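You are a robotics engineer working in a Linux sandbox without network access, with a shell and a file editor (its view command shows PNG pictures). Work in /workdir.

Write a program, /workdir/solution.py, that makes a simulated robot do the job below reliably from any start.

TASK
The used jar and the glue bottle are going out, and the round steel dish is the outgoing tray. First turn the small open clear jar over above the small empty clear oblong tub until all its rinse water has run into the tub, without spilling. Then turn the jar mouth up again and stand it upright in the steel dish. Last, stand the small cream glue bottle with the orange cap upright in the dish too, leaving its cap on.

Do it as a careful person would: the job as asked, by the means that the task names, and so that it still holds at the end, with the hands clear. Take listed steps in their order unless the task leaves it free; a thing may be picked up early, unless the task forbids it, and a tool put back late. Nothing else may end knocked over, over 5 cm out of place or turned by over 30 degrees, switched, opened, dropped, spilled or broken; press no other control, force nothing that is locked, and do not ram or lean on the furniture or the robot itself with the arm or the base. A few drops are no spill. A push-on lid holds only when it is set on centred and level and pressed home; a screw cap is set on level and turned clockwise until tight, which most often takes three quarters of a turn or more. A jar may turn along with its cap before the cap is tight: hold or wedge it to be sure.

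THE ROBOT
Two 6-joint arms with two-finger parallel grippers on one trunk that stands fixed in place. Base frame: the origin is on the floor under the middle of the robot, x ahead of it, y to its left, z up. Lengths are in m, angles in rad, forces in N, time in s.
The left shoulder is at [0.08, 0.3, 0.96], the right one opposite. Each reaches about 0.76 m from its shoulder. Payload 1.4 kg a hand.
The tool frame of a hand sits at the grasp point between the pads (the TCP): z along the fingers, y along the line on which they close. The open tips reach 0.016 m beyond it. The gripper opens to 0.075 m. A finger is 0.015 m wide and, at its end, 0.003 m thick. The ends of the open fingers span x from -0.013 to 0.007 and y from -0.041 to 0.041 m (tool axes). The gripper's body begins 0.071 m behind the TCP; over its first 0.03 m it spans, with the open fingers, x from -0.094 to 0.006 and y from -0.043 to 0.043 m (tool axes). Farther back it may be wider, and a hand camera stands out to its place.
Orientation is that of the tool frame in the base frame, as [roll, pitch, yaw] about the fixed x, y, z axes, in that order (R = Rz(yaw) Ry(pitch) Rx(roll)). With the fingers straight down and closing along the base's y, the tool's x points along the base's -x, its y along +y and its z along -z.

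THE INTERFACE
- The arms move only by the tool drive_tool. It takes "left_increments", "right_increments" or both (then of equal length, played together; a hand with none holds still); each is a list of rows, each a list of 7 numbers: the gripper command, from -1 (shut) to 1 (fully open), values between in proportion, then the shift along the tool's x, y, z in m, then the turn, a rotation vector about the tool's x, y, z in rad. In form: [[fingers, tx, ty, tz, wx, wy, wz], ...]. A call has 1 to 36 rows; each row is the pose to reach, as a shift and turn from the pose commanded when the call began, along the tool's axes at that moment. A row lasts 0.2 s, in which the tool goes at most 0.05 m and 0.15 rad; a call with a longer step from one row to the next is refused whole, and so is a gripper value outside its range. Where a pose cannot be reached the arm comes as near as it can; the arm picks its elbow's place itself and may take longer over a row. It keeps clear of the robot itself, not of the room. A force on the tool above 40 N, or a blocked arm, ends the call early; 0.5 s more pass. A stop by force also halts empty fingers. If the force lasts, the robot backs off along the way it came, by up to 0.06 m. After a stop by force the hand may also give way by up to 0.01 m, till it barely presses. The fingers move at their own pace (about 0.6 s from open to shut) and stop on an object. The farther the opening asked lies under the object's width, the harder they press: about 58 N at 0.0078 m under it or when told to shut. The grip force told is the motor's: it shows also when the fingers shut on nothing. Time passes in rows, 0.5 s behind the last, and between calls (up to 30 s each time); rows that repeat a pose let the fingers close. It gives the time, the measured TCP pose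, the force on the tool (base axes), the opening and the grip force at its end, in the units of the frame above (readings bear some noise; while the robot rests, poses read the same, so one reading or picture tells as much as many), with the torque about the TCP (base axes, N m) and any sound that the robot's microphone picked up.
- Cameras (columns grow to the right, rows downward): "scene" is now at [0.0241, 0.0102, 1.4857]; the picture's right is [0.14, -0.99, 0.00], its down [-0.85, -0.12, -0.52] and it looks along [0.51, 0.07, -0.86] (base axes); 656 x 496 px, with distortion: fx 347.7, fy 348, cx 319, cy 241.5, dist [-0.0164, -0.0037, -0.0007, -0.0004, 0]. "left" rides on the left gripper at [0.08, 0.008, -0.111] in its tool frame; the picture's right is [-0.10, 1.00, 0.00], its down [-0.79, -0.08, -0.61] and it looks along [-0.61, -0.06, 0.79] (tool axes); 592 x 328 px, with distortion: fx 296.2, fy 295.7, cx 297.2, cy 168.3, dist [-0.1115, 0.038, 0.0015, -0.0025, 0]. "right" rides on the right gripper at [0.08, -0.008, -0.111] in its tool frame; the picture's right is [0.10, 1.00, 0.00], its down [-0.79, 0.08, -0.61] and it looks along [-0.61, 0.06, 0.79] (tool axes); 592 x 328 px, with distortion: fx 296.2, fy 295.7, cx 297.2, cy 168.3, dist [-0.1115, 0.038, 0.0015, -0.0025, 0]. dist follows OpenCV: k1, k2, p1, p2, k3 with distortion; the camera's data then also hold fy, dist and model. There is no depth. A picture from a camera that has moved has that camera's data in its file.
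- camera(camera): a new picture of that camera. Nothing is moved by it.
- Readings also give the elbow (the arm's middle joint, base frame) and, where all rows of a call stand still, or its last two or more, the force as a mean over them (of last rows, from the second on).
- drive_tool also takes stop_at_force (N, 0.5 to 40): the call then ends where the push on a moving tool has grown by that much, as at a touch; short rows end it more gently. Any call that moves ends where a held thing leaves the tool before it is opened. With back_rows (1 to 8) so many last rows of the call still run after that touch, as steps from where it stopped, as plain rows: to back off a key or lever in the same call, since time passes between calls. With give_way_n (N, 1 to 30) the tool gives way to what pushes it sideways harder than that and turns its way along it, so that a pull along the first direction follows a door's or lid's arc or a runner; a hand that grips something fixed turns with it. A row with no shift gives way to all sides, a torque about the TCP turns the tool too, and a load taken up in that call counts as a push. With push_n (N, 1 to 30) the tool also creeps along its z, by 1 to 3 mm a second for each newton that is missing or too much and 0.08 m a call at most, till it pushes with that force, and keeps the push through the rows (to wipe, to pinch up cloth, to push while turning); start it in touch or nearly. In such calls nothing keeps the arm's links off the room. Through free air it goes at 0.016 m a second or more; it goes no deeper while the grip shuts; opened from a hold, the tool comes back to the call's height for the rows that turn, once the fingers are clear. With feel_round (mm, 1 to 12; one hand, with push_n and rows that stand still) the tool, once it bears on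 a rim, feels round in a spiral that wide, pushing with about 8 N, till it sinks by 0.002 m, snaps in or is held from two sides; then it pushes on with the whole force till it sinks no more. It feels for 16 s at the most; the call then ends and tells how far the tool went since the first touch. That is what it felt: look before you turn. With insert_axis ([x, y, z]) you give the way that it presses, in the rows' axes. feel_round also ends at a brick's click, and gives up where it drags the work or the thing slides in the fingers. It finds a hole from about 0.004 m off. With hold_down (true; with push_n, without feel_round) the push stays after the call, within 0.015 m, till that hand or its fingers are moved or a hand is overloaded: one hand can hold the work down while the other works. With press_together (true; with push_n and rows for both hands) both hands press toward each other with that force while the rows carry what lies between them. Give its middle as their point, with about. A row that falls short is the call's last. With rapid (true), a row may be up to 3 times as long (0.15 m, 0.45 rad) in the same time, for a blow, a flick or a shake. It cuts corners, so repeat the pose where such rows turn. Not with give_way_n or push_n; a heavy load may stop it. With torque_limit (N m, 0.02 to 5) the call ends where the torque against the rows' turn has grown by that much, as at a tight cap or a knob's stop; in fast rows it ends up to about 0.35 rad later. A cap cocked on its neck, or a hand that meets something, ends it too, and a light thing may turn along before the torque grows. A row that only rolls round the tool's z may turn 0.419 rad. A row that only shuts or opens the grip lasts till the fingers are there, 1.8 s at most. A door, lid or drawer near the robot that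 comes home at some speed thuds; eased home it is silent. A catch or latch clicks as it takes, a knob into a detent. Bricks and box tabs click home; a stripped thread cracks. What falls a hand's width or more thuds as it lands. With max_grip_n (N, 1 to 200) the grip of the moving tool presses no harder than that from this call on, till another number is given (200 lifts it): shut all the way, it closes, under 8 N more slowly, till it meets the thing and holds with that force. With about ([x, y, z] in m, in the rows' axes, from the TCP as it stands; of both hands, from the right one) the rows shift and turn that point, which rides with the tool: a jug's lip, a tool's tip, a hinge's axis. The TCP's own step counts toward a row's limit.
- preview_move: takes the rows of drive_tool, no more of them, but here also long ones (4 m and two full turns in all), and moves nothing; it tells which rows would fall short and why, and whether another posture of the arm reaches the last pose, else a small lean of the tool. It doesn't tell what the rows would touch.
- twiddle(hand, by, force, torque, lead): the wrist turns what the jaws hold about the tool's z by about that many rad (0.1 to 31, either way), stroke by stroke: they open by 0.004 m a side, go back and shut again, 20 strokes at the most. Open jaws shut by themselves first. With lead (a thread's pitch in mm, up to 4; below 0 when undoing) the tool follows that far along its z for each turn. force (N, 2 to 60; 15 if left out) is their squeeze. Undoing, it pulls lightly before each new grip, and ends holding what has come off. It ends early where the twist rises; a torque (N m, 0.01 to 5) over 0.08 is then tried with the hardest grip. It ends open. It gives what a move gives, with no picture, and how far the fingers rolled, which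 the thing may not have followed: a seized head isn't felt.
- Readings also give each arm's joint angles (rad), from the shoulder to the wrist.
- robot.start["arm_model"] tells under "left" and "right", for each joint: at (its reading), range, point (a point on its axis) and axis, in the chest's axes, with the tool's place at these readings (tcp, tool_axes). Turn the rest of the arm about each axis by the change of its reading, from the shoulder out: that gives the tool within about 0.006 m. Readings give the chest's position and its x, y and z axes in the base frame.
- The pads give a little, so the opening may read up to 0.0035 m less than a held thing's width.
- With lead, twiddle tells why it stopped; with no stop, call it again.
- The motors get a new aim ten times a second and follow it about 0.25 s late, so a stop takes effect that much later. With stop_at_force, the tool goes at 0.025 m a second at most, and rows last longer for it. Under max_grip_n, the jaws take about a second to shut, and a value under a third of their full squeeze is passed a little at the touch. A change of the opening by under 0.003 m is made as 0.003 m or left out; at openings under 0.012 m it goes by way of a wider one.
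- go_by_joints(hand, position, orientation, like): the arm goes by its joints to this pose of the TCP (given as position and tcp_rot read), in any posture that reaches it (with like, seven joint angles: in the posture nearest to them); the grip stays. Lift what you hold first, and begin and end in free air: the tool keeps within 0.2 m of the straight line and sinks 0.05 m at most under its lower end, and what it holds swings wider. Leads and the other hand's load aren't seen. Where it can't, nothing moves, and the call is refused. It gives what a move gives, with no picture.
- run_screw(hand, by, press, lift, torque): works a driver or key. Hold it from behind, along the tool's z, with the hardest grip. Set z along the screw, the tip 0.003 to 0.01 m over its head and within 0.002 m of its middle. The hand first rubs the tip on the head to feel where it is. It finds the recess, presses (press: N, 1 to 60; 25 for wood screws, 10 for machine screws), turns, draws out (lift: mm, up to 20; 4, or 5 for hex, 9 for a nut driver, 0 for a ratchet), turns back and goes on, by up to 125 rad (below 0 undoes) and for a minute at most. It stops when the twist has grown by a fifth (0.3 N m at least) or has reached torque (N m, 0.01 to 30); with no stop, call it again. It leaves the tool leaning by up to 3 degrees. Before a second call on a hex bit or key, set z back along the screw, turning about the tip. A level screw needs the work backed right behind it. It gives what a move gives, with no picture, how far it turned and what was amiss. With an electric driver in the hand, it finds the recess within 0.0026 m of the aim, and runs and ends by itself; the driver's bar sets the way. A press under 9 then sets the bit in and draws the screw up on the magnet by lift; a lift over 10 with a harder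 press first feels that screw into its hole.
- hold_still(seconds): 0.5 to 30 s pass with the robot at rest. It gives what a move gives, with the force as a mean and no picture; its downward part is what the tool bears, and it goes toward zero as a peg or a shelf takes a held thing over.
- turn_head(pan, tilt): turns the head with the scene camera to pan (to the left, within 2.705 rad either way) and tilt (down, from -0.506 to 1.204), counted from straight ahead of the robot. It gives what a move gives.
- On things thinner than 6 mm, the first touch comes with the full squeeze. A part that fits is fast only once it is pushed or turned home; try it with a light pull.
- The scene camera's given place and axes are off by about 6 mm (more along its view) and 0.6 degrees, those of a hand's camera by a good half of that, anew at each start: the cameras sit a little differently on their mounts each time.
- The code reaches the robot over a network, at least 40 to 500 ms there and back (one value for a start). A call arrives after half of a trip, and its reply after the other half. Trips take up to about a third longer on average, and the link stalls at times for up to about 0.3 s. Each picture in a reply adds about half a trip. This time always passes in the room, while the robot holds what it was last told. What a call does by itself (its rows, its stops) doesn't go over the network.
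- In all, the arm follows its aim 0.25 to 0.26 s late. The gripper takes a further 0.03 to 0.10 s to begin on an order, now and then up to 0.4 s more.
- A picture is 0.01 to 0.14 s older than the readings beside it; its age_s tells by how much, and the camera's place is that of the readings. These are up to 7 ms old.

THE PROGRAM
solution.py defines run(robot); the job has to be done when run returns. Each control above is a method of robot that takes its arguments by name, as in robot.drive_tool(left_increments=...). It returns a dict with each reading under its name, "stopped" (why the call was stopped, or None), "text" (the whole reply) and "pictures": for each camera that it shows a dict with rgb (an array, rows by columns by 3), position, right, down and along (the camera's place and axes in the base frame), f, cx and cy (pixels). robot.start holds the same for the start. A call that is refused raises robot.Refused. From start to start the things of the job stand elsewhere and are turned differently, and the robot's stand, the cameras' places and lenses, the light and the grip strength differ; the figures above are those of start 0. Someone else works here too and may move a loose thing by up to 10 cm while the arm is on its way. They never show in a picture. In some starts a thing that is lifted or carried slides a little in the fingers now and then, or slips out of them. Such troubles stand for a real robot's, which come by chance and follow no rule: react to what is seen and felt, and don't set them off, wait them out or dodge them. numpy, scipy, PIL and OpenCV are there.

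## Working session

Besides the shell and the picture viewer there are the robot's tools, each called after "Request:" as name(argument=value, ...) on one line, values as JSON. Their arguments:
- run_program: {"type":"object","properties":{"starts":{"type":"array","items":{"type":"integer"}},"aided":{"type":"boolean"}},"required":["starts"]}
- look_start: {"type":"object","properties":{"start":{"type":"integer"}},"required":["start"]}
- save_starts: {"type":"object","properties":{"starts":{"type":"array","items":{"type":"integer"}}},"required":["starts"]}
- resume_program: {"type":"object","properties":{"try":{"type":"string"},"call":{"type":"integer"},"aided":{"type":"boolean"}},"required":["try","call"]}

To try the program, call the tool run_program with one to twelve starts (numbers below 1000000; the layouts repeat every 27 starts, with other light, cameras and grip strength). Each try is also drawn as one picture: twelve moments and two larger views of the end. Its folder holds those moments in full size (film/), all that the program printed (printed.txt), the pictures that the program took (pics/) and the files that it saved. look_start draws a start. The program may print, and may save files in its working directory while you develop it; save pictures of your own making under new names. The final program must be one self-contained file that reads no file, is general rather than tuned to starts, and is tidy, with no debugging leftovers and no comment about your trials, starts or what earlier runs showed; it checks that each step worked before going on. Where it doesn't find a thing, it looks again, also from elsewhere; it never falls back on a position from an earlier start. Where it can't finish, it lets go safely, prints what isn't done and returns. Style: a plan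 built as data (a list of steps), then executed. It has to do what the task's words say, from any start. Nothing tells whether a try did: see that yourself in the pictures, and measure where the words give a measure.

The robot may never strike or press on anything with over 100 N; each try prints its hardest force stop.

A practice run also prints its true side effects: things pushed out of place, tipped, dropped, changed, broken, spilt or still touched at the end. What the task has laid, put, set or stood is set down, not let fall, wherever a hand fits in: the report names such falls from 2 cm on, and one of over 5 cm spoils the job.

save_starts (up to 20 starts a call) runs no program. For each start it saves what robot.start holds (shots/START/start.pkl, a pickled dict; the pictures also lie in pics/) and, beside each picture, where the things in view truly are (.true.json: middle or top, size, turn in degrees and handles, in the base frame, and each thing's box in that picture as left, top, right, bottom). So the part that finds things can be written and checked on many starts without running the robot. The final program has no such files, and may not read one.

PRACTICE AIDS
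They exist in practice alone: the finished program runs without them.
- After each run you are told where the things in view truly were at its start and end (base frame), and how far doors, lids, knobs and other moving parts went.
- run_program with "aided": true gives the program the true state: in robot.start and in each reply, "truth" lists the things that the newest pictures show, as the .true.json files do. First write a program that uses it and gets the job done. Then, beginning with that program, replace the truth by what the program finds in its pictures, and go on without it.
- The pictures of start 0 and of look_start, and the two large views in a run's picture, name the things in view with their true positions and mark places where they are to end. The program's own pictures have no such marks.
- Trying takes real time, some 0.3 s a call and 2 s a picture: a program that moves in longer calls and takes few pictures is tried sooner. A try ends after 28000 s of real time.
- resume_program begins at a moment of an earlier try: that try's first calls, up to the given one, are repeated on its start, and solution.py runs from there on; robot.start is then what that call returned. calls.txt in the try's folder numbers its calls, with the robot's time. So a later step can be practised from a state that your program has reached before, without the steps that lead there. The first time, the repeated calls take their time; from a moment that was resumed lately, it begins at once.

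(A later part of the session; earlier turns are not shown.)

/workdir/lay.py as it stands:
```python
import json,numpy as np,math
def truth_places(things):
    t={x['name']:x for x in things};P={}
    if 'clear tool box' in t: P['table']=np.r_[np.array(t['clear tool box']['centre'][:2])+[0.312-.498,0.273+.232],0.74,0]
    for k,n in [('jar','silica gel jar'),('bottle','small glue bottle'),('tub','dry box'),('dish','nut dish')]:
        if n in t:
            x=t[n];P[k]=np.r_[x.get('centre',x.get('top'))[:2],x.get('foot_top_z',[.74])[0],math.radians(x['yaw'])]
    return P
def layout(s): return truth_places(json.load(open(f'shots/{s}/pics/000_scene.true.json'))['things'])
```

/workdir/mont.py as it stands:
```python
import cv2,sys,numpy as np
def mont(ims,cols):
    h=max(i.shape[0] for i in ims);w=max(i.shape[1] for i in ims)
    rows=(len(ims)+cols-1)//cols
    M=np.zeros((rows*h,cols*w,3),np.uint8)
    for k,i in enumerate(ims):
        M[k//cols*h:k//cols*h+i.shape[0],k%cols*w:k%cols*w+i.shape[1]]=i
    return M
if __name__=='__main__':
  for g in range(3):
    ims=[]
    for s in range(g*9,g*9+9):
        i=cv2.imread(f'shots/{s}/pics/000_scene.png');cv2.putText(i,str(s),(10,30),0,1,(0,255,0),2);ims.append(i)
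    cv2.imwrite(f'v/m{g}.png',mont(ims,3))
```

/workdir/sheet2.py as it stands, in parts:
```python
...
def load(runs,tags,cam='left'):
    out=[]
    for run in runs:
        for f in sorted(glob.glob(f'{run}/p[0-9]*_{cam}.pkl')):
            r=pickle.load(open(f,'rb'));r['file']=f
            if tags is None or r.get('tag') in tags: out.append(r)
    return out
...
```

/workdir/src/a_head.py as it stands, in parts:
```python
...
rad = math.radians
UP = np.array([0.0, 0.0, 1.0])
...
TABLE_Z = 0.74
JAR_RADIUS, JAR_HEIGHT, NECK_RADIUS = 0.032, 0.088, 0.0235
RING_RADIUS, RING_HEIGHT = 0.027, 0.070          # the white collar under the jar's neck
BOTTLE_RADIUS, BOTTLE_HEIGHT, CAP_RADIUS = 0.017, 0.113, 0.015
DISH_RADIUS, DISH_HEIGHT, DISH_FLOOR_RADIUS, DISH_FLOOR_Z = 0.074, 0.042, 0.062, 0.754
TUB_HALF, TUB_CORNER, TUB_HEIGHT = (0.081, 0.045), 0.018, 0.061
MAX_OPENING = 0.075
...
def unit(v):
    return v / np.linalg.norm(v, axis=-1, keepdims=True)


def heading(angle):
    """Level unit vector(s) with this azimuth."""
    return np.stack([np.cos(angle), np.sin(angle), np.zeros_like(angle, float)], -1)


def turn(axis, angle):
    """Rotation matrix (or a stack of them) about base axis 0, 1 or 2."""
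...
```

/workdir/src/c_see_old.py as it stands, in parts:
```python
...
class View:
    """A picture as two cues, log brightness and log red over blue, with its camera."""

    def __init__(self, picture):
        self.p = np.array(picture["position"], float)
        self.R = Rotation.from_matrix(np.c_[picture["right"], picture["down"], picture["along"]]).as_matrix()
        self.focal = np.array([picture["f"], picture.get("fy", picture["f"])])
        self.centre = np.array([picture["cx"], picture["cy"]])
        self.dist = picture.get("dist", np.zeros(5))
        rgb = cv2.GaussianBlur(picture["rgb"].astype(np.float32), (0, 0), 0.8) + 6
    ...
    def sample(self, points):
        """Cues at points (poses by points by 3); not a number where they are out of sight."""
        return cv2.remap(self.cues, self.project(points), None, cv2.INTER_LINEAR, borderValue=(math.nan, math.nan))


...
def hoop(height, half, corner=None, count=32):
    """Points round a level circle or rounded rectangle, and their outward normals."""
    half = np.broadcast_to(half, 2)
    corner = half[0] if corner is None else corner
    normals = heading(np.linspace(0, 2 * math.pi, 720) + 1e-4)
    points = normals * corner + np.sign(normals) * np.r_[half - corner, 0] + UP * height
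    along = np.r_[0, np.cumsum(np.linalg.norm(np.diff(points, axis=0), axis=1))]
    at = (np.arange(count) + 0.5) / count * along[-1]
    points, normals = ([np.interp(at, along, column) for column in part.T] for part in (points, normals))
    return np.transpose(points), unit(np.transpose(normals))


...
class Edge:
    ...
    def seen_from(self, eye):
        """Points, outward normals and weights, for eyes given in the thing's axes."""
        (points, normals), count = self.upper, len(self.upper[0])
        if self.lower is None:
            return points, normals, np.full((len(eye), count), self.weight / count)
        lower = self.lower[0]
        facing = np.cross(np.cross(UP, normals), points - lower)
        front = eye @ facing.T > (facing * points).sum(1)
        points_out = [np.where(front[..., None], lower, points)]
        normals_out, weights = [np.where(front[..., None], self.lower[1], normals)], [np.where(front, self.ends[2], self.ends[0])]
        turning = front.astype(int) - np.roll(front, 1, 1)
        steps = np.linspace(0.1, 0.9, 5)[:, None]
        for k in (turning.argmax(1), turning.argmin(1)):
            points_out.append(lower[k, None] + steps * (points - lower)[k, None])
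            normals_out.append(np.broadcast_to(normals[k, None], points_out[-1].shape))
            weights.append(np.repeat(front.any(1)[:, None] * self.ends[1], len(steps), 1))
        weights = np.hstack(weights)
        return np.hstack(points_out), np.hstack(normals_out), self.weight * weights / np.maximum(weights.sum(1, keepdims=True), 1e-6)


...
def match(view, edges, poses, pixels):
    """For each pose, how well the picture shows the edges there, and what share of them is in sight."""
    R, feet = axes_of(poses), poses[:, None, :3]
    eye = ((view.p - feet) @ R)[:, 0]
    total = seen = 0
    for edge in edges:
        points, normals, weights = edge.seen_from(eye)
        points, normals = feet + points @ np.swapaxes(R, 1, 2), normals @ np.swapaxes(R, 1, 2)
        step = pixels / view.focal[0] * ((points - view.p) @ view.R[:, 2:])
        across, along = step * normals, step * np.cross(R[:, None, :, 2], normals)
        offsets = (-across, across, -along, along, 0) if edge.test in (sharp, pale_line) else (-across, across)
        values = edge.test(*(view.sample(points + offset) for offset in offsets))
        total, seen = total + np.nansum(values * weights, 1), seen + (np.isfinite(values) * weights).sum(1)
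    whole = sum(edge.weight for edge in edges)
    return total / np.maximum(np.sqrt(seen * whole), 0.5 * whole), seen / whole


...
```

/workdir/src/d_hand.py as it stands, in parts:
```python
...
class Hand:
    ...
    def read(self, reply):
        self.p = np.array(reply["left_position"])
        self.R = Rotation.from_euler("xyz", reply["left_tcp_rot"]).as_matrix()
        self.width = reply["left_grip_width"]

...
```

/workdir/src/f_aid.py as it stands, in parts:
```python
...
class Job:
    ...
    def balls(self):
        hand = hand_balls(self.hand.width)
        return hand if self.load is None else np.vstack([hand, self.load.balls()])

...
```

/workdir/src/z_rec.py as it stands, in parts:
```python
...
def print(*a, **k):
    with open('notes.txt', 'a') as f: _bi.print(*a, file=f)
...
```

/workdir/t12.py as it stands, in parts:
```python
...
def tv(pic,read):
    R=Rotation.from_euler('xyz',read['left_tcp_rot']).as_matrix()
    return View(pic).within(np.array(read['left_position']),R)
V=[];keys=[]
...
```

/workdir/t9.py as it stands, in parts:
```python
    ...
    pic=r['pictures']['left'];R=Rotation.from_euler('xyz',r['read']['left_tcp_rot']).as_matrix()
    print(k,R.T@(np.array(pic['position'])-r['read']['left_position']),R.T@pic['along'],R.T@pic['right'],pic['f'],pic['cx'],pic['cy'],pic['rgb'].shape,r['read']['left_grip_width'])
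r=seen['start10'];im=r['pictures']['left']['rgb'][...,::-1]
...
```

View /workdir/v/a.png

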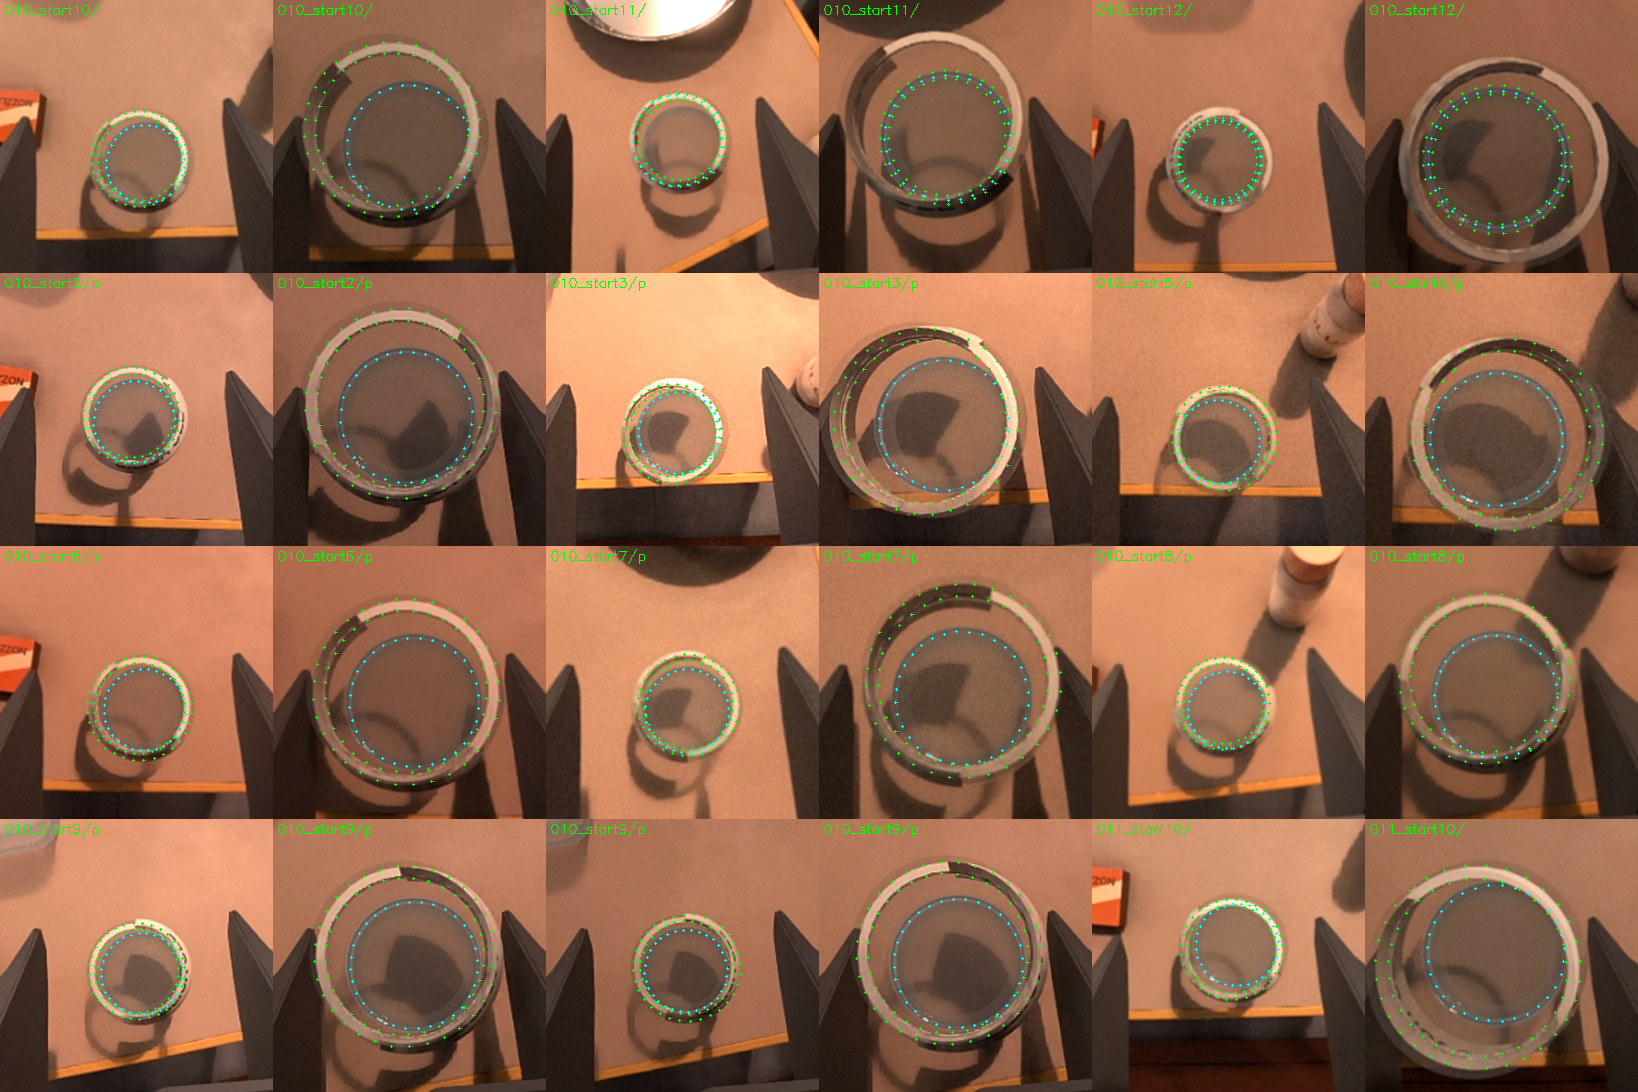

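```bash
cd /workdir && cat > src/c_see.py <<'E'
# ---------------------------------------------------------------------------- matching shapes

class View:
    """A picture as two cues, log brightness and log red over blue, with its camera."""

    def __init__(self, picture):
        self.p = np.array(picture["position"], float)
        self.R = Rotation.from_matrix(np.c_[picture["right"], picture["down"], picture["along"]]).as_matrix()
        self.focal = np.array([picture["f"], picture.get("fy", picture["f"])])
        self.centre = np.array([picture["cx"], picture["cy"]])
        self.dist = picture.get("dist", np.zeros(5))
        rgb = cv2.GaussianBlur(picture["rgb"].astype(np.float32), (0, 0), 0.8) + 6
        self.cues = np.dstack([np.log(rgb.mean(2)), np.log(rgb[..., 0] / rgb[..., 2])])

    def placed(self, p, R):
        """The same picture with its camera at p, with axes R."""
        other = copy.copy(self)
        other.p, other.R = p, R
        return other

    def within(self, p, R):
        """The same view, told in the axes R at p."""
        return self.placed(R.T @ (self.p - p), R.T @ self.R)

    def project(self, points):
        local = ((points - self.p) @ self.R).astype(np.float32)
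        depth = np.maximum(local[..., 2], 1e-3)
        x, y = local[..., 0] / depth, local[..., 1] / depth
        k1, k2, p1, p2, k3 = map(float, self.dist)
        square = np.minimum(x * x + y * y, 2.5)
        bulge = 1 + square * (k1 + square * (k2 + square * k3))
        bent = [x * bulge + 2 * p1 * x * y + p2 * (square + 2 * x * x),
                y * bulge + 2 * p2 * x * y + p1 * (square + 2 * y * y)]
        return (np.stack(bent, -1) * self.focal + self.centre).astype(np.float32)

    def sample(self, points):
        """Cues at points (poses by points by 3); not a number where they are out of sight."""
        return cv2.remap(self.cues, self.project(points), None, cv2.INTER_LINEAR, borderValue=(math.nan, math.nan))

    def hide(self, centres, radii):
        """Blank out the hull of some balls."""
        around = heading(np.linspace(0, 2 * math.pi, 12, endpoint=False)) @ self.R.T
        rims = self.project(np.asarray(centres)[:, None] + np.reshape(radii, (-1, 1, 1)) * around)
        hull = cv2.convexHull(np.clip(rims, -3000, 3000).reshape(-1, 2).round().astype(np.int32))
        cv2.fillConvexPoly(self.cues, hull, (math.nan, math.nan))

    def balance(self, corner):
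        """Count the cues from the colour of the table top that begins at this corner."""
        x, y = np.meshgrid(np.linspace(0.02, 0.4, 20), np.linspace(-0.36, -0.02, 20))
        self.cues -= np.nanmedian(self.sample(corner[:3] + np.dstack([x, y, 0 * x])), (0, 1))


# Tests of an edge. Each takes a function that gives the cues some steps across the edge
# (outward) and along it, and rates every point of the edge from -1 to 1.

def soft(x):
    return x / (1 + np.abs(x))


def change(a, b):
    return soft(np.linalg.norm((a - b) / np.float32([0.15, 0.12]), axis=-1))


def contrast(at):
    return change(at(-1), at(1))


def sharp(at):
    return contrast(at) - change(at(0, -1), at(0, 1))


def cooler(at):
    return soft((at(1) - at(-1))[..., 1] / 0.06)


def warmer(at):
    return -cooler(at)


def lighter(at):
    return soft((at(-1) - at(1))[..., 0] / 0.15)


def stripe(cue):
    """The test for a thin line that stands out to both sides by this much brightness and warmth."""
    def test(at):
        middle, scale = at(0), np.float32(cue) / np.dot(cue, cue)
        return np.minimum(soft((middle - at(-1.3)) @ scale), soft((middle - at(1.3)) @ scale))
    return test


def patch(colour, tolerance):
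    """The test for the rim of a patch with this brightness and warmth, counted from the table's."""
    def likeness(cues):
        return 1 / (1 + (((cues - np.float32(colour)) / np.float32(tolerance)) ** 2).sum(-1))
    return lambda at: likeness(at(-1)) - likeness(at(1))


def hoop(height, half, corner=None, count=32):
    """Points round a level circle or rounded rectangle, and their outward normals."""
    half = np.broadcast_to(half, 2)
    corner = half[0] if corner is None else corner
    normals = heading(np.linspace(0, 2 * math.pi, 720) + 1e-4)
    points = normals * corner + np.sign(normals) * np.r_[half - corner, 0] + UP * height
    along = np.r_[0, np.cumsum(np.linalg.norm(np.diff(points, axis=0), axis=1))]
    at = (np.arange(count) + 0.5) / count * along[-1]
    points, normals = ([np.interp(at, along, column) for column in part.T] for part in (points, normals))
    return np.transpose(points), unit(np.transpose(normals))


def line(start, end, normal, count=20):
    return np.linspace(start, end, count), np.tile(normal, (count, 1))


@dataclass
class Edge:
    """A line by which a thing shows, and the test for it. With a lower hoop as well, it is the
    outline of the wall between the two; ends tells how much its top, sides and foot count."""
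    test: callable
    upper: tuple
    lower: tuple = None
    ends: tuple = (1, 1, 1)
    weight: float = 1.0

    def seen_from(self, eyes):
        """Points, outward normals and weights, for eyes given in the thing's axes."""
        points, normals = self.upper
        if self.lower is None:
            return points, normals, np.full((len(eyes), len(points)), self.weight / len(points))
        lower, (top, sides, foot) = self.lower[0], self.ends
        facing = np.cross(np.cross(UP, normals), points - lower)
        front = eyes @ facing.T > (facing * points).sum(1)
        parts = [(np.where(front[..., None], lower, points), np.where(front[..., None], self.lower[1], normals),
                  np.where(front, foot, top))]
        turning = front.astype(int) - np.roll(front, 1, 1)
        steps = np.linspace(0.1, 0.9, 5)[:, None]
        for k in (turning.argmax(1), turning.argmin(1)):
            side = lower[k, None] + steps * (points - lower)[k, None]
            parts.append((side, np.broadcast_to(normals[k, None], side.shape),
                          np.repeat(front.any(1)[:, None] * sides, len(steps), 1)))
        points, normals, weights = map(np.hstack, zip(*parts))
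        return points, normals, self.weight * weights / np.maximum(weights.sum(1, keepdims=True), 1e-6)


@dataclass
class Sighting:
    foot: np.ndarray
    R: np.ndarray
    yaw: float
    score: float


@dataclass
class Shape:
    """The edges of a thing. A pose of it is the place of its foot, its yaw, and its lean
    about x and y; it leans about the point at the height of its plainest edge."""
    edges: list
    least: float        # the lowest score at which it counts as found
    pivot: float = 0.0

    def frames(self, poses):
        R = turn(0, poses[..., 4]) @ turn(1, poses[..., 5]) @ turn(2, poses[..., 3])
        return poses[..., :3] + self.pivot * (UP - R[..., 2]), R

    def match(self, view, poses, pixels):
        """For each pose, how well the picture shows the edges there, and what share of them is in sight."""
        feet, R = self.frames(poses)
        eyes, back = ((view.p - feet)[:, None] @ R)[:, 0], np.swapaxes(R, 1, 2)
        total = seen = 0
        for edge in self.edges:
            points, normals, weights = edge.seen_from(eyes)
            points, normals = feet[:, None] + points @ back, normals @ back
            step = pixels / view.focal[0] * ((points - view.p) @ view.R[:, 2:])
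            outward, onward = step * normals, step * np.cross(R[:, None, :, 2], normals)
            values = edge.test(lambda across, along=0: view.sample(points + across * outward + along * onward))
            total, seen = total + np.nansum(values * weights, 1), seen + (np.isfinite(values) * weights).sum(1)
        whole = sum(edge.weight for edge in self.edges)
        return total / np.maximum(np.sqrt(seen * whole), 0.5 * whole), seen / whole

    def locate(self, view, guess, spread, step, pixels=3.0):
        """Search a grid of poses over guess +- spread, then refine its best spots by sampling,
        with step as the first scatter. Gives the best sighting, or None if that is too faint."""
        rng, step = np.random.default_rng(0), np.asarray(step, float)
        ticks = [np.linspace(-s, s, 1 + 2 * math.ceil(s / (d + 1e-9))) for s, d in zip(spread, step)]
        grid = guess + np.stack(np.meshgrid(*ticks), -1).reshape(-1, 6)
        allowed = np.add(spread, 1.5 * step) + 1e-9

        def rate(poses, width):
            return self.match(view, poses, width)[0] - 0.02 * (((poses - guess) / allowed) ** 2)[:, [2, 4, 5]].sum(1)

        scores = np.concatenate([rate(part, pixels) for part in np.array_split(grid, len(grid) // 2000 + 1)])
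        found = []
        for _ in range(3):
            pose, scatter = grid[scores.argmax()], np.diag(step)
            scores[(np.abs(grid - pose) <= 1.5 * step).all(1)] -= 1
            for width in np.maximum(pixels * 0.85 ** np.arange(10), 1.3):
                poses = pose + rng.normal(size=(200, len(scatter))) @ scatter
                best = poses[np.argsort(-rate(poses, width))[:24]]
                scatter = np.vstack([(best - pose) * 0.21, np.diag(step) * 0.04])
                pose = best.mean(0)
            found.append((rate(pose[None], 1.5)[0], pose))
        score, pose = max(found, key=lambda pair: pair[0])
        return Sighting(*self.frames(pose), pose[3], score) if score >= self.least else None


E
cat > src/c_shapes.py <<'E'
TUB_RIM, TUB_FOOT = hoop(TUB_HEIGHT - 0.002, TUB_HALF, TUB_CORNER, 48), hoop(0.002, (0.069, 0.034), 0.012, 48)
DISH_RIM, DISH_FLOOR = hoop(DISH_HEIGHT, DISH_RADIUS, count=48), hoop(DISH_FLOOR_Z - TABLE_Z, DISH_FLOOR_RADIUS, count=48)
CAP_TOP, CAP_FOOT = hoop(BOTTLE_HEIGHT, CAP_RADIUS), hoop(0.091, CAP_RADIUS)
BOTTLE_WALL = hoop(0.08, BOTTLE_RADIUS), hoop(0.002, BOTTLE_RADIUS)
RING = [Edge(sharp, hoop(RING_HEIGHT, NECK_RADIUS)), Edge(sharp, hoop(RING_HEIGHT, RING_RADIUS))]
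WATER = Edge(stripe((0, -0.06)), hoop(0.006, 0.0295))

FROM_AFAR = {
    "table": Shape([Edge(cooler, line((0.02, -0.007, 0), (0.5, -0.007, 0), (0, 1, 0))),
                    Edge(lighter, line((0.02, 0, 0), (0.5, 0, 0), (0, 1, 0))),
                    Edge(cooler, line((0.007, -0.02, 0), (0.007, -0.4, 0), (-1, 0, 0)), weight=2)], 0.0),
    "dish": Shape([Edge(sharp, DISH_RIM), Edge(cooler, DISH_RIM), Edge(lighter, DISH_FLOOR),
                   Edge(patch((0, -0.38), (0.6, 0.12)), DISH_FLOOR)], 0.0),
    "jar": Shape([Edge(cooler, hoop(0.053, JAR_RADIUS), hoop(0.003, JAR_RADIUS), (0, 1, 1)),
                  Edge(cooler, hoop(RING_HEIGHT, RING_RADIUS + 0.001), hoop(0.06, RING_RADIUS + 0.001), (1, 0, 0), 0.5),
                  Edge(stripe((0.12, -0.03)), hoop(RING_HEIGHT, RING_RADIUS - 0.0018), weight=1.5)], 0.0),
    "bottle": Shape([Edge(patch((0.23, 0.2), (0.15, 0.07)), CAP_TOP, weight=2),
                     Edge(patch((0, -0.08), (0.3, 0.06)), *BOTTLE_WALL, (0, 2, 0.5))], 0.0),
    "tub": Shape([Edge(cooler, TUB_RIM, TUB_FOOT), Edge(patch((0.1, -0.17), (0.3, 0.08)), TUB_RIM, TUB_FOOT)], 0.0),
}
CLOSE_UP = {
    "jar": Shape(RING + [WATER], 0.0, RING_HEIGHT),
    "bottle": Shape([Edge(sharp, CAP_TOP), Edge(warmer, CAP_TOP, CAP_FOOT),
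                     Edge(sharp, *BOTTLE_WALL, (0, 2, 1))], 0.0, BOTTLE_HEIGHT),
    "dish": Shape([Edge(sharp, DISH_RIM), Edge(cooler, DISH_RIM, weight=0.5), Edge(sharp, DISH_FLOOR)], 0.0, DISH_HEIGHT),
    "tub": Shape([Edge(cooler, TUB_RIM, TUB_FOOT), Edge(sharp, TUB_RIM), Edge(sharp, TUB_FOOT, weight=0.5)], 0.0, TUB_HEIGHT),
}

# A finger's outline for the hand camera, in tool axes, with y counted from its inner face.
FINGER_BACK = np.array([(0.007, 0.003, 0.011), (0.006, 0.0068, -0.007), (0.006, 0.023, -0.047)])
FINGER_FACE = np.array([(-0.0084, 0, 0.0135), (-0.0375, 0, -0.030)])
FINGER_ENDS = np.array([(0.007, 0, 0.015), (0.006, 0.024, -0.07), (-0.06, 0, -0.06), (-0.06, 0.024, -0.07)])
RACK = np.array([(0.007, y, z) for y in (-0.065, 0.065) for z in (-0.065, -0.1)])


def finger(points, side, opening):
    return (points + (0, opening / 2, 0)) * (1, side, 1)


OPEN_FINGERS = Shape([Edge(contrast, line(*finger(ends, side, MAX_OPENING), (0, side * way, 0), 12))
                      for ends, way in ((FINGER_BACK[:2], 1), (FINGER_BACK[1:], 1), (FINGER_FACE, -1))
                      for side in (-1, 1)], 0.5)


E
cat > t4.py <<'E'
exec(''.join(open(f'src/{f}.py').read() for f in ['a_head','b_arm','c_see','c_shapes']))
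import pickle,glob,time,sys
from lay import *
np.set_printoptions(precision=3,suppress=True,linewidth=220)
BULK={'jar':(.03,.07),'bottle':(.018,.1),'tub':(.05,.03),'dish':(.06,.02)}
def one(s):
    st=pickle.load(open(f'shots/{s}/start.pkl','rb'));P=layout(s);out={}
    for n in names:
        v=View(st['pictures']['scene']);v.balance(P['table'])
        t0=time.time()
        if n=='table': g=np.r_[.31,.25,.74,0,0,0];sp=(.13,.13,0,0,0,0)
        else: g=np.r_[P['table'][:2]+(.21,-.19),.74,0,0,0];sp=(.2,.19,0,rad(85) if n=='tub' else 0,0,0)
        fr=(.006,.006,0,0,0,0) if n!='bottle' else (.005,.005,0,0,0,0)
        if n=='tub': fr=(.009,.009,0,rad(11),0,0)
        FROM_AFAR[n].least=-1
        a=FROM_AFAR[n].locate(v,g,sp,fr,2.5)
        s2=0
        if n!='table':
            r,h=BULK[n];v.hide([P[n][:3]+UP*.01,P[n][:3]+UP*h],r+.008);s2=FROM_AFAR[n].locate(v,g,sp,fr,2.5).score
        out[n]=(*(a.foot[:2]-P[n][:2])*1000,(np.degrees(a.yaw-P[n][3])+90)%180-90 if n=='tub' else 0,a.score,s2,(time.time()-t0)/2)
    return out
if __name__=='__main__':
    from multiprocessing import Pool
    names=sys.argv[2].split(',');S=range(*map(int,sys.argv[1].split(':')))
    cv2.setNumThreads(1)
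    res=Pool(2).map(one,S)
    for n in names:
        A=np.array([r[n] for r in res]);e=np.hypot(A[:,0],A[:,1])
        print(n,'mean',A[:,:3].mean(0),'sd',A[:,:3].std(0),'score',np.percentile(A[:,3],[0,5,50,100]),'false',np.percentile(A[:,4],[50,95,100]),'t',A[:,5].mean().round(2))
        for s,a in zip(S,A):
            if np.hypot(a[0],a[1])>25 or abs(a[2])>8 or a[3]<a[4]+.05: print('   ',s,a)
E
export OMP_NUM_THREADS=1 OPENBLAS_NUM_THREADS=1; time python3 t4.py 0:40 dish,tub,jar,bottle
```

```text
dish mean [-0.922  3.077  0.   ] sd [5.758 6.927 0.   ] score [0.404 0.437 0.48  0.576] false [0.264 0.345 0.391] t 0.38
tub mean [-0.614  0.097  0.537] sd [7.181 7.175 1.156] score [0.407 0.438 0.508 0.625] false [0.408 0.47  0.481] t 1.13
    31 [-6.592 -7.246 -1.282  0.418  0.385  1.286]
    38 [-1.451  2.792  0.43   0.523  0.479  1.167]
jar mean [1.247 0.373 0.   ] sd [6.516 6.774 0.   ] score [0.334 0.346 0.444 0.545] false [0.194 0.249 0.286] t 0.22
bottle mean [-0.851 -2.242  0.   ] sd [5.509 6.538 0.   ] score [0.162 0.331 0.429 0.532] false [0.125 0.151 0.164] t 0.21
    28 [ -0.273 -12.54    0.      0.162   0.124   0.223]
real	1m19.059s
user	2m27.922s
sys	0m7.554s
```

```bash
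cd /workdir && python3 - <<'E'
s=open('src/c_shapes.py').read()
s=s.replace('''Edge(patch((0.23, 0.2), (0.15, 0.07)), CAP_TOP, weight=2),''','''Edge(patch((0.21, 0.18), (0.18, 0.09)), CAP_TOP, weight=2), Edge(lighter, CAP_TOP, weight=0.5),
                     Edge(warmer, CAP_TOP, CAP_FOOT, (1, 0.5, 1), 0.5),''')
open('src/c_shapes.py','w').write(s)
s=open('t4.py').read()
s=s.replace("        t0=time.time()\n","""        for m in ['dish','jar','bottle','tub']:
            if m==n or n=='table': break
            r,h=BULK[m];v.hide([P[m][:3]+UP*.01,P[m][:3]+UP*h],r)
        t0=time.time()
""")
open('t4.py','w').write(s)
E
export OMP_NUM_THREADS=1 OPENBLAS_NUM_THREADS=1; time python3 t4.py 0:100 dish,tub,jar,bottle
```

```text
dish mean [0.398 3.43  0.   ] sd [6.187 6.87  0.   ] score [0.404 0.425 0.48  0.59 ] false [0.264 0.324 0.391] t 0.36
tub mean [0.961 0.764 0.38 ] sd [7.529 7.094 1.195] score [0.394 0.419 0.506 0.625] false [0.407 0.47  0.495] t 1.07
    31 [-6.592 -7.246 -1.282  0.418  0.385  1.1  ]
    38 [-1.451  2.792  0.43   0.523  0.479  1.008]
    62 [15.924  3.329 -0.957  0.394  0.345  1.087]
jar mean [2.732 1.159 0.   ] sd [6.985 6.86  0.   ] score [0.333 0.358 0.446 0.635] false [0.291 0.356 0.412] t 0.23
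    7 [ 2.829 -7.523  0.     0.333  0.321  0.227]
    19 [ 1.113 -0.508  0.     0.346  0.334  0.221]
    41 [18.806 17.133  0.     0.497  0.206  0.219]
    73 [ -7.061 -13.999   0.      0.342   0.312   0.23 ]
    85 [-0.542  0.272  0.     0.386  0.344  0.248]
bottle mean [ 0.316 -0.889  0.   ] sd [6.019 6.594 0.   ] score [0.228 0.383 0.499 0.57 ] false [0.186 0.21  0.335] t 0.34
real	3m30.627s
user	6m20.904s
sys	0m19.446s
```

```bash
cd /workdir && cat > t4.py <<'E'
exec(''.join(open(f'src/{f}.py').read() for f in ['a_head','b_arm','c_see','c_shapes']))
import pickle,glob,time,sys
from lay import *
np.set_printoptions(precision=3,suppress=True,linewidth=220)
def hide(v,n,p,m=0):
    if n=='tub': v.hide([p[:3]+UP*h+heading(p[3])*d for h in (.02,.04) for d in (-.04,.04)],.045+m)
    else:
        r,h={'jar':(.03,.07),'bottle':(.018,.1),'dish':(.07,.02)}[n];v.hide([p[:3]+UP*.01,p[:3]+UP*h],r+m)
def one(s):
    st=pickle.load(open(f'shots/{s}/start.pkl','rb'));P=layout(s);out={}
    for n in names:
        v=View(st['pictures']['scene']);v.balance(P['table'])
        if n=='tub':
            for m in ['dish','jar']: hide(v,m,P[m])
        t0=time.time()
        if n=='table': g=np.r_[.31,.25,.74,0,0,0];sp=(.13,.13,0,0,0,0)
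        else: g=np.r_[P['table'][:2]+(.21,-.19),.74,0,0,0];sp=(.2,.19,0,rad(85) if n=='tub' else 0,0,0)
        fr=(.006,.006,0,0,0,0) if n!='bottle' else (.005,.005,0,0,0,0)
        if n=='tub': fr=(.009,.009,0,rad(11),0,0)
        FROM_AFAR[n].least=-1
        a=FROM_AFAR[n].locate(v,g,sp,fr,2.5)
        s2=a
        if n!='table':
            hide(v,n,P[n],.012);s2=FROM_AFAR[n].locate(v,g,sp,fr,2.5)
        out[n]=(*(a.foot[:2]-P[n][:2])*1000,(np.degrees(a.yaw-P[n][3])+90)%180-90 if n=='tub' else 0,a.score,s2.score,(time.time()-t0)/2,*(s2.foot-P['table'][:3])[:2],np.linalg.norm(s2.foot-a.foot))
    return out
if __name__=='__main__':
    from multiprocessing import Pool
    names=sys.argv[2].split(',');S=range(*map(int,sys.argv[1].split(':')))
    cv2.setNumThreads(1)
    res=Pool(2).map(one,S)
    for n in names:
        A=np.array([r[n] for r in res]);e=np.hypot(A[:,0],A[:,1])
        print(n,'mean',A[:,:3].mean(0),'sd',A[:,:3].std(0),'score',np.percentile(A[:,3],[0,5,50,100]),'false',np.percentile(A[:,4],[50,95,100]),'t',A[:,5].mean().round(2))
        for s,a in zip(S,A):
            if np.hypot(a[0],a[1])>25 or abs(a[2])>8 or a[3]<a[4]+.05 or a[4]>np.sort(A[:,4])[-4]: print('   ',s,a)
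E
export OMP_NUM_THREADS=1 OPENBLAS_NUM_THREADS=1; time python3 t4.py 0:54 table,dish,tub,jar,bottle
```

```text
table mean [-3.449  3.759  0.   ] sd [6.537 8.084 0.   ] score [0.777 0.789 0.836 0.863] false [0.836 0.856 0.863] t 0.04
    0 [-2.29  -5.174  0.     0.817  0.817  0.043 -0.002 -0.005  0.   ]
    1 [ 0.408 -3.398  0.     0.852  0.852  0.044  0.    -0.003  0.   ]
    2 [-6.955  1.362  0.     0.84   0.84   0.038 -0.007  0.001  0.   ]
    3 [ 2.042 -0.766  0.     0.8    0.8    0.035  0.002 -0.001  0.   ]
    4 [-3.677  7.932  0.     0.827  0.827  0.041 -0.004  0.008  0.   ]
    5 [ 3.166 14.619  0.     0.809  0.809  0.04   0.003  0.015  0.   ]
    6 [2.837 3.832 0.    0.839 0.839 0.049 0.003 0.004 0.   ]
    7 [-2.648  0.008  0.     0.863  0.863  0.039 -0.003  0.     0.   ]
    8 [-3.998 22.246  0.     0.848  0.848  0.042 -0.004  0.022  0.   ]
    9 [-12.528  -9.687   0.      0.813   0.813   0.038  -0.013  -0.01    0.   ]
    10 [ 3.109 11.236  0.     0.85   0.85   0.039  0.003  0.011  0.   ]
    11 [-3.771  4.847  0.     0.817  0.817  0.039 -0.004  0.005  0.   ]
    12 [4.242 5.166 0.    0.849 0.849 0.043 0.004 0.005 0.   ]
    13 [-1.834  5.33   0.     0.853  0.853  0.039 -0.002  0.005  0.   ]
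    14 [-5.77   8.474  0.     0.841  0.841  0.038 -0.006  0.008  0.   ]
    15 [-8.757  1.626  0.     0.824  0.824  0.042 -0.009  0.002  0.   ]
    16 [-11.938   4.07    0.      0.845   0.845   0.042  -0.012   0.004   0.   ]
    17 [-11.824  17.973   0.      0.844   0.844   0.043  -0.012   0.018   0.   ]
    18 [-1.899 -3.494  0.     0.845  0.845  0.041 -0.002 -0.003  0.   ]
    19 [-4.765  4.718  0.     0.852  0.852  0.04  -0.005  0.005  0.   ]
    20 [-8.264 -0.439  0.     0.777  0.777  0.045 -0.008 -0.     0.   ]
    21 [-8.252  1.384  0.     0.828  0.828  0.042 -0.008  0.001  0.   ]
    22 [  3.86  -10.239   0.      0.807   0.807   0.05    0.004  -0.01    0.   ]
    23 [-1.742  5.791  0.     0.819  0.819  0.039 -0.002  0.006  0.   ]
    24 [-13.431  -1.216   0.      0.808   0.808   0.041  -0.013  -0.001   0.   ]
    25 [-2.58   4.638  0.     0.805  0.805  0.047 -0.003  0.005  0.   ]
    26 [ -6.619 -12.885   0.      0.843   0.843   0.039  -0.007  -0.013   0.   ]
    27 [-8.626 12.762  0.     0.794  0.794  0.043 -0.009  0.013  0.   ]
    28 [-0.779 -8.661  0.     0.848  0.848  0.044 -0.001 -0.009  0.   ]
    29 [-18.282  -2.93    0.      0.855   0.855   0.04   -0.018  -0.003   0.   ]
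    30 [0.006 0.655 0.    0.803 0.803 0.043 0.    0.001 0.   ]
    31 [-9.446 -2.726  0.     0.817  0.817  0.038 -0.009 -0.003  0.   ]
    32 [-11.727   8.29    0.      0.827   0.827   0.037  -0.012   0.008   0.   ]
    33 [-5.356  5.78   0.     0.836  0.836  0.042 -0.005  0.006  0.   ]
    34 [1.485 0.822 0.    0.852 0.852 0.043 0.001 0.001 0.   ]
    35 [-3.118 -1.695  0.     0.853  0.853  0.047 -0.003 -0.002  0.   ]
    36 [-3.678 15.694  0.     0.831  0.831  0.041 -0.004  0.016  0.   ]
    37 [7.901 7.503 0.    0.86  0.86  0.042 0.008 0.008 0.   ]
    38 [-3.471  3.701  0.     0.796  0.796  0.043 -0.003  0.004  0.   ]
    39 [-14.724  12.698   0.      0.844   0.844   0.044  -0.015   0.013   0.   ]
    40 [-2.996 14.742  0.     0.837  0.837  0.036 -0.003  0.015  0.   ]
    41 [11.191 22.018  0.     0.836  0.836  0.04   0.011  0.022  0.   ]
    42 [1.452 5.318 0.    0.828 0.828 0.038 0.001 0.005 0.   ]
    43 [-22.96    2.584   0.      0.844   0.844   0.046  -0.023   0.003   0.   ]
    44 [-3.361  7.001  0.     0.846  0.846  0.042 -0.003  0.007  0.   ]
    45 [ 5.608 -3.735  0.     0.841  0.841  0.039  0.006 -0.004  0.   ]
    46 [ 9.116 -2.968  0.     0.853  0.853  0.04   0.009 -0.003  0.   ]
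    47 [-1.49  17.007  0.     0.781  0.781  0.037 -0.001  0.017  0.   ]
    48 [-3.046 -0.879  0.     0.825  0.825  0.034 -0.003 -0.001  0.   ]
    49 [-5.187 -8.816  0.     0.792  0.792  0.039 -0.005 -0.009  0.   ]
    50 [-1.956 14.134  0.     0.837  0.837  0.043 -0.002  0.014  0.   ]
    51 [ 3.476 -8.025  0.     0.784  0.784  0.044  0.003 -0.008  0.   ]
    52 [-2.55   8.171  0.     0.815  0.815  0.039 -0.003  0.008  0.   ]
    53 [0.122 6.571 0.    0.858 0.858 0.043 0.    0.007 0.   ]
dish mean [0.008 3.067 0.   ] sd [6.227 7.36  0.   ] score [0.404 0.437 0.486 0.576] false [0.173 0.211 0.245] t 0.35
    6 [ 5.085  1.08   0.     0.576  0.215  0.338  0.057 -0.059  0.223]
    8 [-2.147 23.702  0.     0.459  0.245  0.357  0.099 -0.264  0.004]
    47 [-0.528 19.676  0.     0.491  0.231  0.318  0.065 -0.263  0.009]
tub mean [0.433 0.583 0.459] sd [7.701 7.42  1.184] score [0.402 0.427 0.511 0.625] false [0.269 0.308 0.368] t 1.12
    7 [ 4.953 -9.936  2.96   0.494  0.368  1.038  0.068 -0.069  0.307]
    29 [-21.398  -0.982   1.693   0.547   0.312   1.139   0.269  -0.069   0.2  ]
    34 [ 1.249 -3.822  2.644  0.495  0.336  1.107  0.075 -0.07   0.294]
jar mean [2.175 0.91  0.   ] sd [6.906 7.056 0.   ] score [0.334 0.354 0.444 0.545] false [0.189 0.229 0.272] t 0.22
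    29 [-17.841  -2.309   0.      0.437   0.231   0.223   0.234  -0.054   0.023]
    41 [18.806 17.133  0.     0.497  0.206  0.224  0.291 -0.207  0.156]
    46 [14.076 -3.101  0.     0.383  0.235  0.197  0.09  -0.08   0.069]
    47 [ 2.616 15.277  0.     0.511  0.272  0.247  0.191 -0.001  0.006]
bottle mean [-0.25  -1.272  0.   ] sd [5.937 6.71  0.   ] score [0.292 0.404 0.503 0.557] false [0.186 0.226 0.234] t 0.35
    2 [ 0.737  0.286  0.     0.527  0.23   0.331  0.26  -0.112  0.148]
    6 [ 5.87  -2.196  0.     0.521  0.234  0.358  0.264 -0.1    0.158]
    40 [-0.691  8.006  0.     0.533  0.228  0.359  0.259 -0.087  0.212]
real	1m59.106s
user	3m30.781s
sys	0m15.344s
```

```bash
cd /workdir && cat > tc.py <<'E'
exec(''.join(open(f'src/{f}.py').read() for f in ['a_head','b_arm','c_see','c_shapes']))
import pickle,sys,sheet2,glob,functools,time
from mont import mont
from lay import *
np.set_printoptions(precision=1,suppress=True,linewidth=220)
cv2.setNumThreads(1)
@functools.cache
def mount(s):
    st=pickle.load(open(f'shots/{s}/start.pkl','rb'))
    v=View(st['pictures']['left']).within(np.array(st['left_position']),Rotation.from_euler('xyz',st['left_tcp_rot']).as_matrix())
    return v.p,v.R,OPEN_FINGERS.locate(v,np.zeros(6),(.008,.008,.008,0,0,0),(.002,.002,.002,0,0,0)).foot
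def handview(r,mask=True):
    s=int(r['file'].split('start')[1].split('/')[0]);mp,mR,e=mount(s)
    v=View(r['pictures']['left']);R=v.R@mR.T;p=v.p-R@mp;v.p=v.p-R@e
    if mask:
        t=v.within(p,R);w=r['read']['left_grip_width']
        for side in(-1,1): t.hide(finger(np.vstack([FINGER_BACK,FINGER_FACE,FINGER_ENDS]),side,w),.002)
        t.hide(RACK,.002)
    return v,p,R
def draw(pic,v,items,box,sc,label):
    x0,y0,x1,y1=box;im=pic['rgb'][...,::-1].copy();im[np.isnan(v.cues[...,0])]//=3
    im=cv2.resize(cv2.convertScaleAbs(im[y0:y1,x0:x1],alpha=1.4),None,fx=sc,fy=sc,interpolation=cv2.INTER_CUBIC if sc>1 else cv2.INTER_AREA)
    for shape,a,col in items:
        if a is None: continue
        eye=((v.p-a.foot)@a.R)[None]
        for e in shape.edges:
            p,n,w=e.seen_from(eye);p=p.reshape(-1,3)[w[0]>0]
            for u in (v.project(a.foot+p@a.R.T)-(x0,y0)+.5)*sc-.5:
                if np.abs(u).max()<1e4: cv2.circle(im,tuple(np.round(u).astype(int).tolist()),1,col,-1)
    cv2.putText(im,label,(4,12),0,.4,(0,255,255),1);return im
def lean(a): return np.degrees(a.R[:2,2])
def one(r):
    v,p,R=handview(r);P=truth_places(r['truth'])
    if name not in P: return None
    g=np.r_[P[name],0,0];shape=CLOSE_UP[name]
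    if name!='tub': g[3]=0
    if name=='dish': g[2]=.74
    ld=r['state']['load']
    if ld:
        c=p+R@(ld[1]+ld[2]*.07)
        if ld[0]=='jar':
            pts=c+hoop(0,.0255,count=16)[0]
            for pair in zip(pts,np.roll(pts,1,0)): v.hide(pair,.005)
        else: v.hide([p+R@(ld[1]+ld[2]*h) for h in (.008,.105)],.021)
    t0=time.time()
    a=shape.locate(v,g,(.03,.03,.016,rad(6) if name=='tub' else 0,0,0),(.003,.003,.008,rad(3) if name=='tub' else 0,rad(2),rad(2)))
    t0=time.time()-t0
    b=shape.locate(v,g+np.r_[R[:2,1]*.11,0,0,0,0],(.03,.03,.016,0,0,0),(.003,.003,.008,rad(3) if name=='tub' else 0,rad(2),rad(2)))
    seen=shape.match(v,g[None],2)[1][0]
    txt=f"{r['file'][5:20]:16s}{r['tag']:18s}{str((a.foot-g[:3])*1000):22s} lean {str(lean(a)):12s} yaw {np.degrees(a.yaw-g[3]):.0f} sc {a.score:.2f} seen {seen:.2f} false {b.score if b else 0:.2f} t {t0:.1f}"
    return txt,draw(r['pictures']['left'],v,[(shape,a,(0,255,0))],box,sc,r['file'][9:17]+r['tag'])
if __name__=='__main__':
    from multiprocessing import Pool
    name=sys.argv[1];rs=sheet2.load(sum([sorted(glob.glob('runs/'+g)) for g in sys.argv[2].split(',')],[]),sys.argv[3].split(','))
    box=eval(sys.argv[4]);sc=float(sys.argv[5])
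    out=[o for o in Pool(2).map(one,rs) if o]
    for t,_ in out: print(t)
    cv2.imwrite('v/a.png',mont([o[1] for o in out][:int(sys.argv[7])],int(sys.argv[6])))
E
export OMP_NUM_THREADS=1 OPENBLAS_NUM_THREADS=1; python3 tc.py jar '01[01]_*' 'jar 0.1,jar 0.04,jar 0' '200,50,410,260' 1.3 6 24
```

```text
010_start10/p00 jar 0.1           [ -3.8   2.3 -13.1]    lean [-0.3 -0.9]  yaw 0 sc 0.32 seen 1.00 false 0.05 t 0.2
010_start10/p00 jar 0.04          [-1.9  0.5 -2.5]       lean [ 2.  -1.5]  yaw 0 sc 0.38 seen 1.00 false 0.05 t 0.2
010_start10/p00 jar 0             [-0.4 -2.  -3.4]       lean [ 1.5 -1.3]  yaw 0 sc 0.36 seen 0.95 false 0.05 t 0.2
010_start11/p00 jar 0.1           [-3.4 -1.9 -2.2]       lean [-0.4 -0.7]  yaw 0 sc 0.32 seen 1.00 false 0.12 t 0.2
010_start11/p00 jar 0.04          [-3.2 -3.4 -2.8]       lean [-1.1 -0.7]  yaw 0 sc 0.39 seen 1.00 false 0.06 t 0.2
010_start11/p00 jar 0             [-3.6 -3.1 -0.3]       lean [-0.7 -0.5]  yaw 0 sc 0.41 seen 0.93 false 0.06 t 0.2
010_start12/p00 jar 0.1           [11.7 -0.3  7.2]       lean [-1.9  1.4]  yaw 0 sc 0.33 seen 1.00 false 0.12 t 0.2
010_start12/p00 jar 0.04          [ 4.1  1.7 10. ]       lean [-3.3  0.5]  yaw 0 sc 0.42 seen 1.00 false 0.08 t 0.2
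010_start12/p00 jar 0             [ -4.8   4.  -26. ]    lean [ 2.2 -0.1]  yaw 0 sc 0.28 seen 0.90 false 0.08 t 0.2
010_start2/p003 jar 0.1           [ 3.  -3.9 -0.8]       lean [-1.1 -0. ]  yaw 0 sc 0.39 seen 1.00 false 0.07 t 0.2
010_start2/p004 jar 0.04          [ 0.8 -3.2  3.6]       lean [-1.8  0.5]  yaw 0 sc 0.46 seen 1.00 false 0.05 t 0.2
010_start2/p005 jar 0             [-0.6 -2.7  4.3]       lean [-1.9  0.4]  yaw 0 sc 0.51 seen 0.92 false 0.06 t 0.2
010_start3/p003 jar 0.1           [0.6 1.5 0.9]          lean [0.2 1.6]    yaw 0 sc 0.39 seen 1.00 false 0.08 t 0.2
010_start3/p004 jar 0.04          [1.1 2.8 4.6]          lean [0.3 1.7]    yaw 0 sc 0.47 seen 1.00 false 0.08 t 0.2
010_start3/p005 jar 0             [1.3 3.  5.4]          lean [0.3 1.6]    yaw 0 sc 0.45 seen 0.94 false 0.06 t 0.2
010_start5/p003 jar 0.1           [8.8 5.9 2.3]          lean [-2.3 -0.3]  yaw 0 sc 0.34 seen 1.00 false 0.07 t 0.2
010_start5/p004 jar 0.04          [1.  4.4 0.5]          lean [-2.5 -0.5]  yaw 0 sc 0.40 seen 1.00 false 0.07 t 0.2
010_start5/p005 jar 0             [-2.8  4.   2. ]       lean [-0.3 -0.2]  yaw 0 sc 0.36 seen 0.90 false 0.06 t 0.2
010_start6/p003 jar 0.1           [-1.2  0.6  0.1]       lean [-0.5 -0.7]  yaw 0 sc 0.39 seen 1.00 false 0.07 t 0.2
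010_start6/p004 jar 0.04          [-0.3 -0.5  0.2]       lean [-0.6 -0.6]  yaw 0 sc 0.50 seen 1.00 false 0.09 t 0.2
010_start6/p005 jar 0             [-0.5 -1.   1.8]       lean [-0.1 -0.6]  yaw 0 sc 0.52 seen 0.95 false 0.08 t 0.2
010_start7/p003 jar 0.1           [-1.6  3.  -3.6]       lean [-2.1 -1.7]  yaw 0 sc 0.37 seen 1.00 false 0.12 t 0.2
010_start7/p004 jar 0.04          [-3.4  0.7 -2.7]       lean [-2.2 -1.2]  yaw 0 sc 0.42 seen 1.00 false 0.03 t 0.2
010_start7/p005 jar 0             [-4.8 -0.6 -1.1]       lean [-1.9 -1.2]  yaw 0 sc 0.42 seen 0.90 false 0.08 t 0.2
010_start8/p003 jar 0.1           [ 0.4  3.3 -7.8]       lean [-0.7 -2.2]  yaw 0 sc 0.34 seen 1.00 false 0.08 t 0.2
010_start8/p004 jar 0.04          [-0.9  1.2 -3.2]       lean [-0.5 -2.3]  yaw 0 sc 0.38 seen 1.00 false 0.08 t 0.2
010_start8/p005 jar 0             [-1.  -1.3 -2.8]       lean [-0.5 -1.9]  yaw 0 sc 0.40 seen 0.92 false 0.05 t 0.2
010_start9/p003 jar 0.1           [0.3 0.4 3.6]          lean [1.1 0.9]    yaw 0 sc 0.42 seen 1.00 false 0.09 t 0.2
010_start9/p004 jar 0.04          [1.2 1.4 3.1]          lean [0.4 1.3]    yaw 0 sc 0.48 seen 1.00 false 0.06 t 0.2
010_start9/p005 jar 0             [1.2 2.3 4.5]          lean [0.6 1.2]    yaw 0 sc 0.51 seen 0.96 false 0.07 t 0.2
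010_start9/p011 jar 0.1           [ 0.3 -0.3  1.9]       lean [0.9 0.9]    yaw 0 sc 0.40 seen 1.00 false 0.11 t 0.2
010_start9/p012 jar 0.04          [ 0.5 -1.   2.7]       lean [0.5 1.4]    yaw 0 sc 0.45 seen 1.00 false 0.08 t 0.2
010_start9/p013 jar 0             [0.6 0.6 4. ]          lean [0.5 1.4]    yaw 0 sc 0.50 seen 0.95 false 0.06 t 0.2
011_start10/p00 jar 0.1           [-2.3  4.1 -4.8]       lean [ 1.4 -2.1]  yaw 0 sc 0.40 seen 1.00 false 0.05 t 0.2
011_start10/p00 jar 0.04          [-0.2  2.3 -2.7]       lean [ 1.2 -2. ]  yaw 0 sc 0.43 seen 1.00 false 0.04 t 0.2
011_start10/p00 jar 0             [ 0.8  0.4 -1.5]       lean [ 1.4 -2.1]  yaw 0 sc 0.42 seen 0.84 false 0.05 t 0.2
011_start11/p00 jar 0.1           [-1.3 -1.1 -3.1]       lean [-1.1 -1.3]  yaw 0 sc 0.42 seen 1.00 false 0.06 t 0.2
011_start11/p00 jar 0.04          [-1.1 -2.1 -2.9]       lean [-1.2 -1.2]  yaw 0 sc 0.48 seen 1.00 false 0.07 t 0.2
011_start11/p00 jar 0             [-1.7 -2.7 -1.7]       lean [-1.4 -1.4]  yaw 0 sc 0.45 seen 0.85 false 0.08 t 0.2
011_start2/p003 jar 0.1           [ 2.4 -4.   3.8]       lean [-1.7  0.4]  yaw 0 sc 0.46 seen 1.00 false 0.06 t 0.2
011_start2/p004 jar 0.04          [ 0.7 -2.8  3.8]       lean [-1.8 -0. ]  yaw 0 sc 0.47 seen 1.00 false 0.07 t 0.2
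011_start2/p005 jar 0             [-0.8 -2.6  4.6]       lean [-0.9  0.6]  yaw 0 sc 0.38 seen 0.84 false 0.09 t 0.2
011_start9/p003 jar 0.1           [ 2.  -2.9  2.8]       lean [0.1 1.2]    yaw 0 sc 0.44 seen 1.00 false 0.10 t 0.2
011_start9/p004 jar 0.04          [ 1.5 -1.   3.9]       lean [0.1 0.8]    yaw 0 sc 0.43 seen 1.00 false 0.06 t 0.2
011_start9/p005 jar 0             [ 1.4 -0.   4.3]       lean [0.  0.9]    yaw 0 sc 0.36 seen 0.84 false 0.07 t 0.2
```

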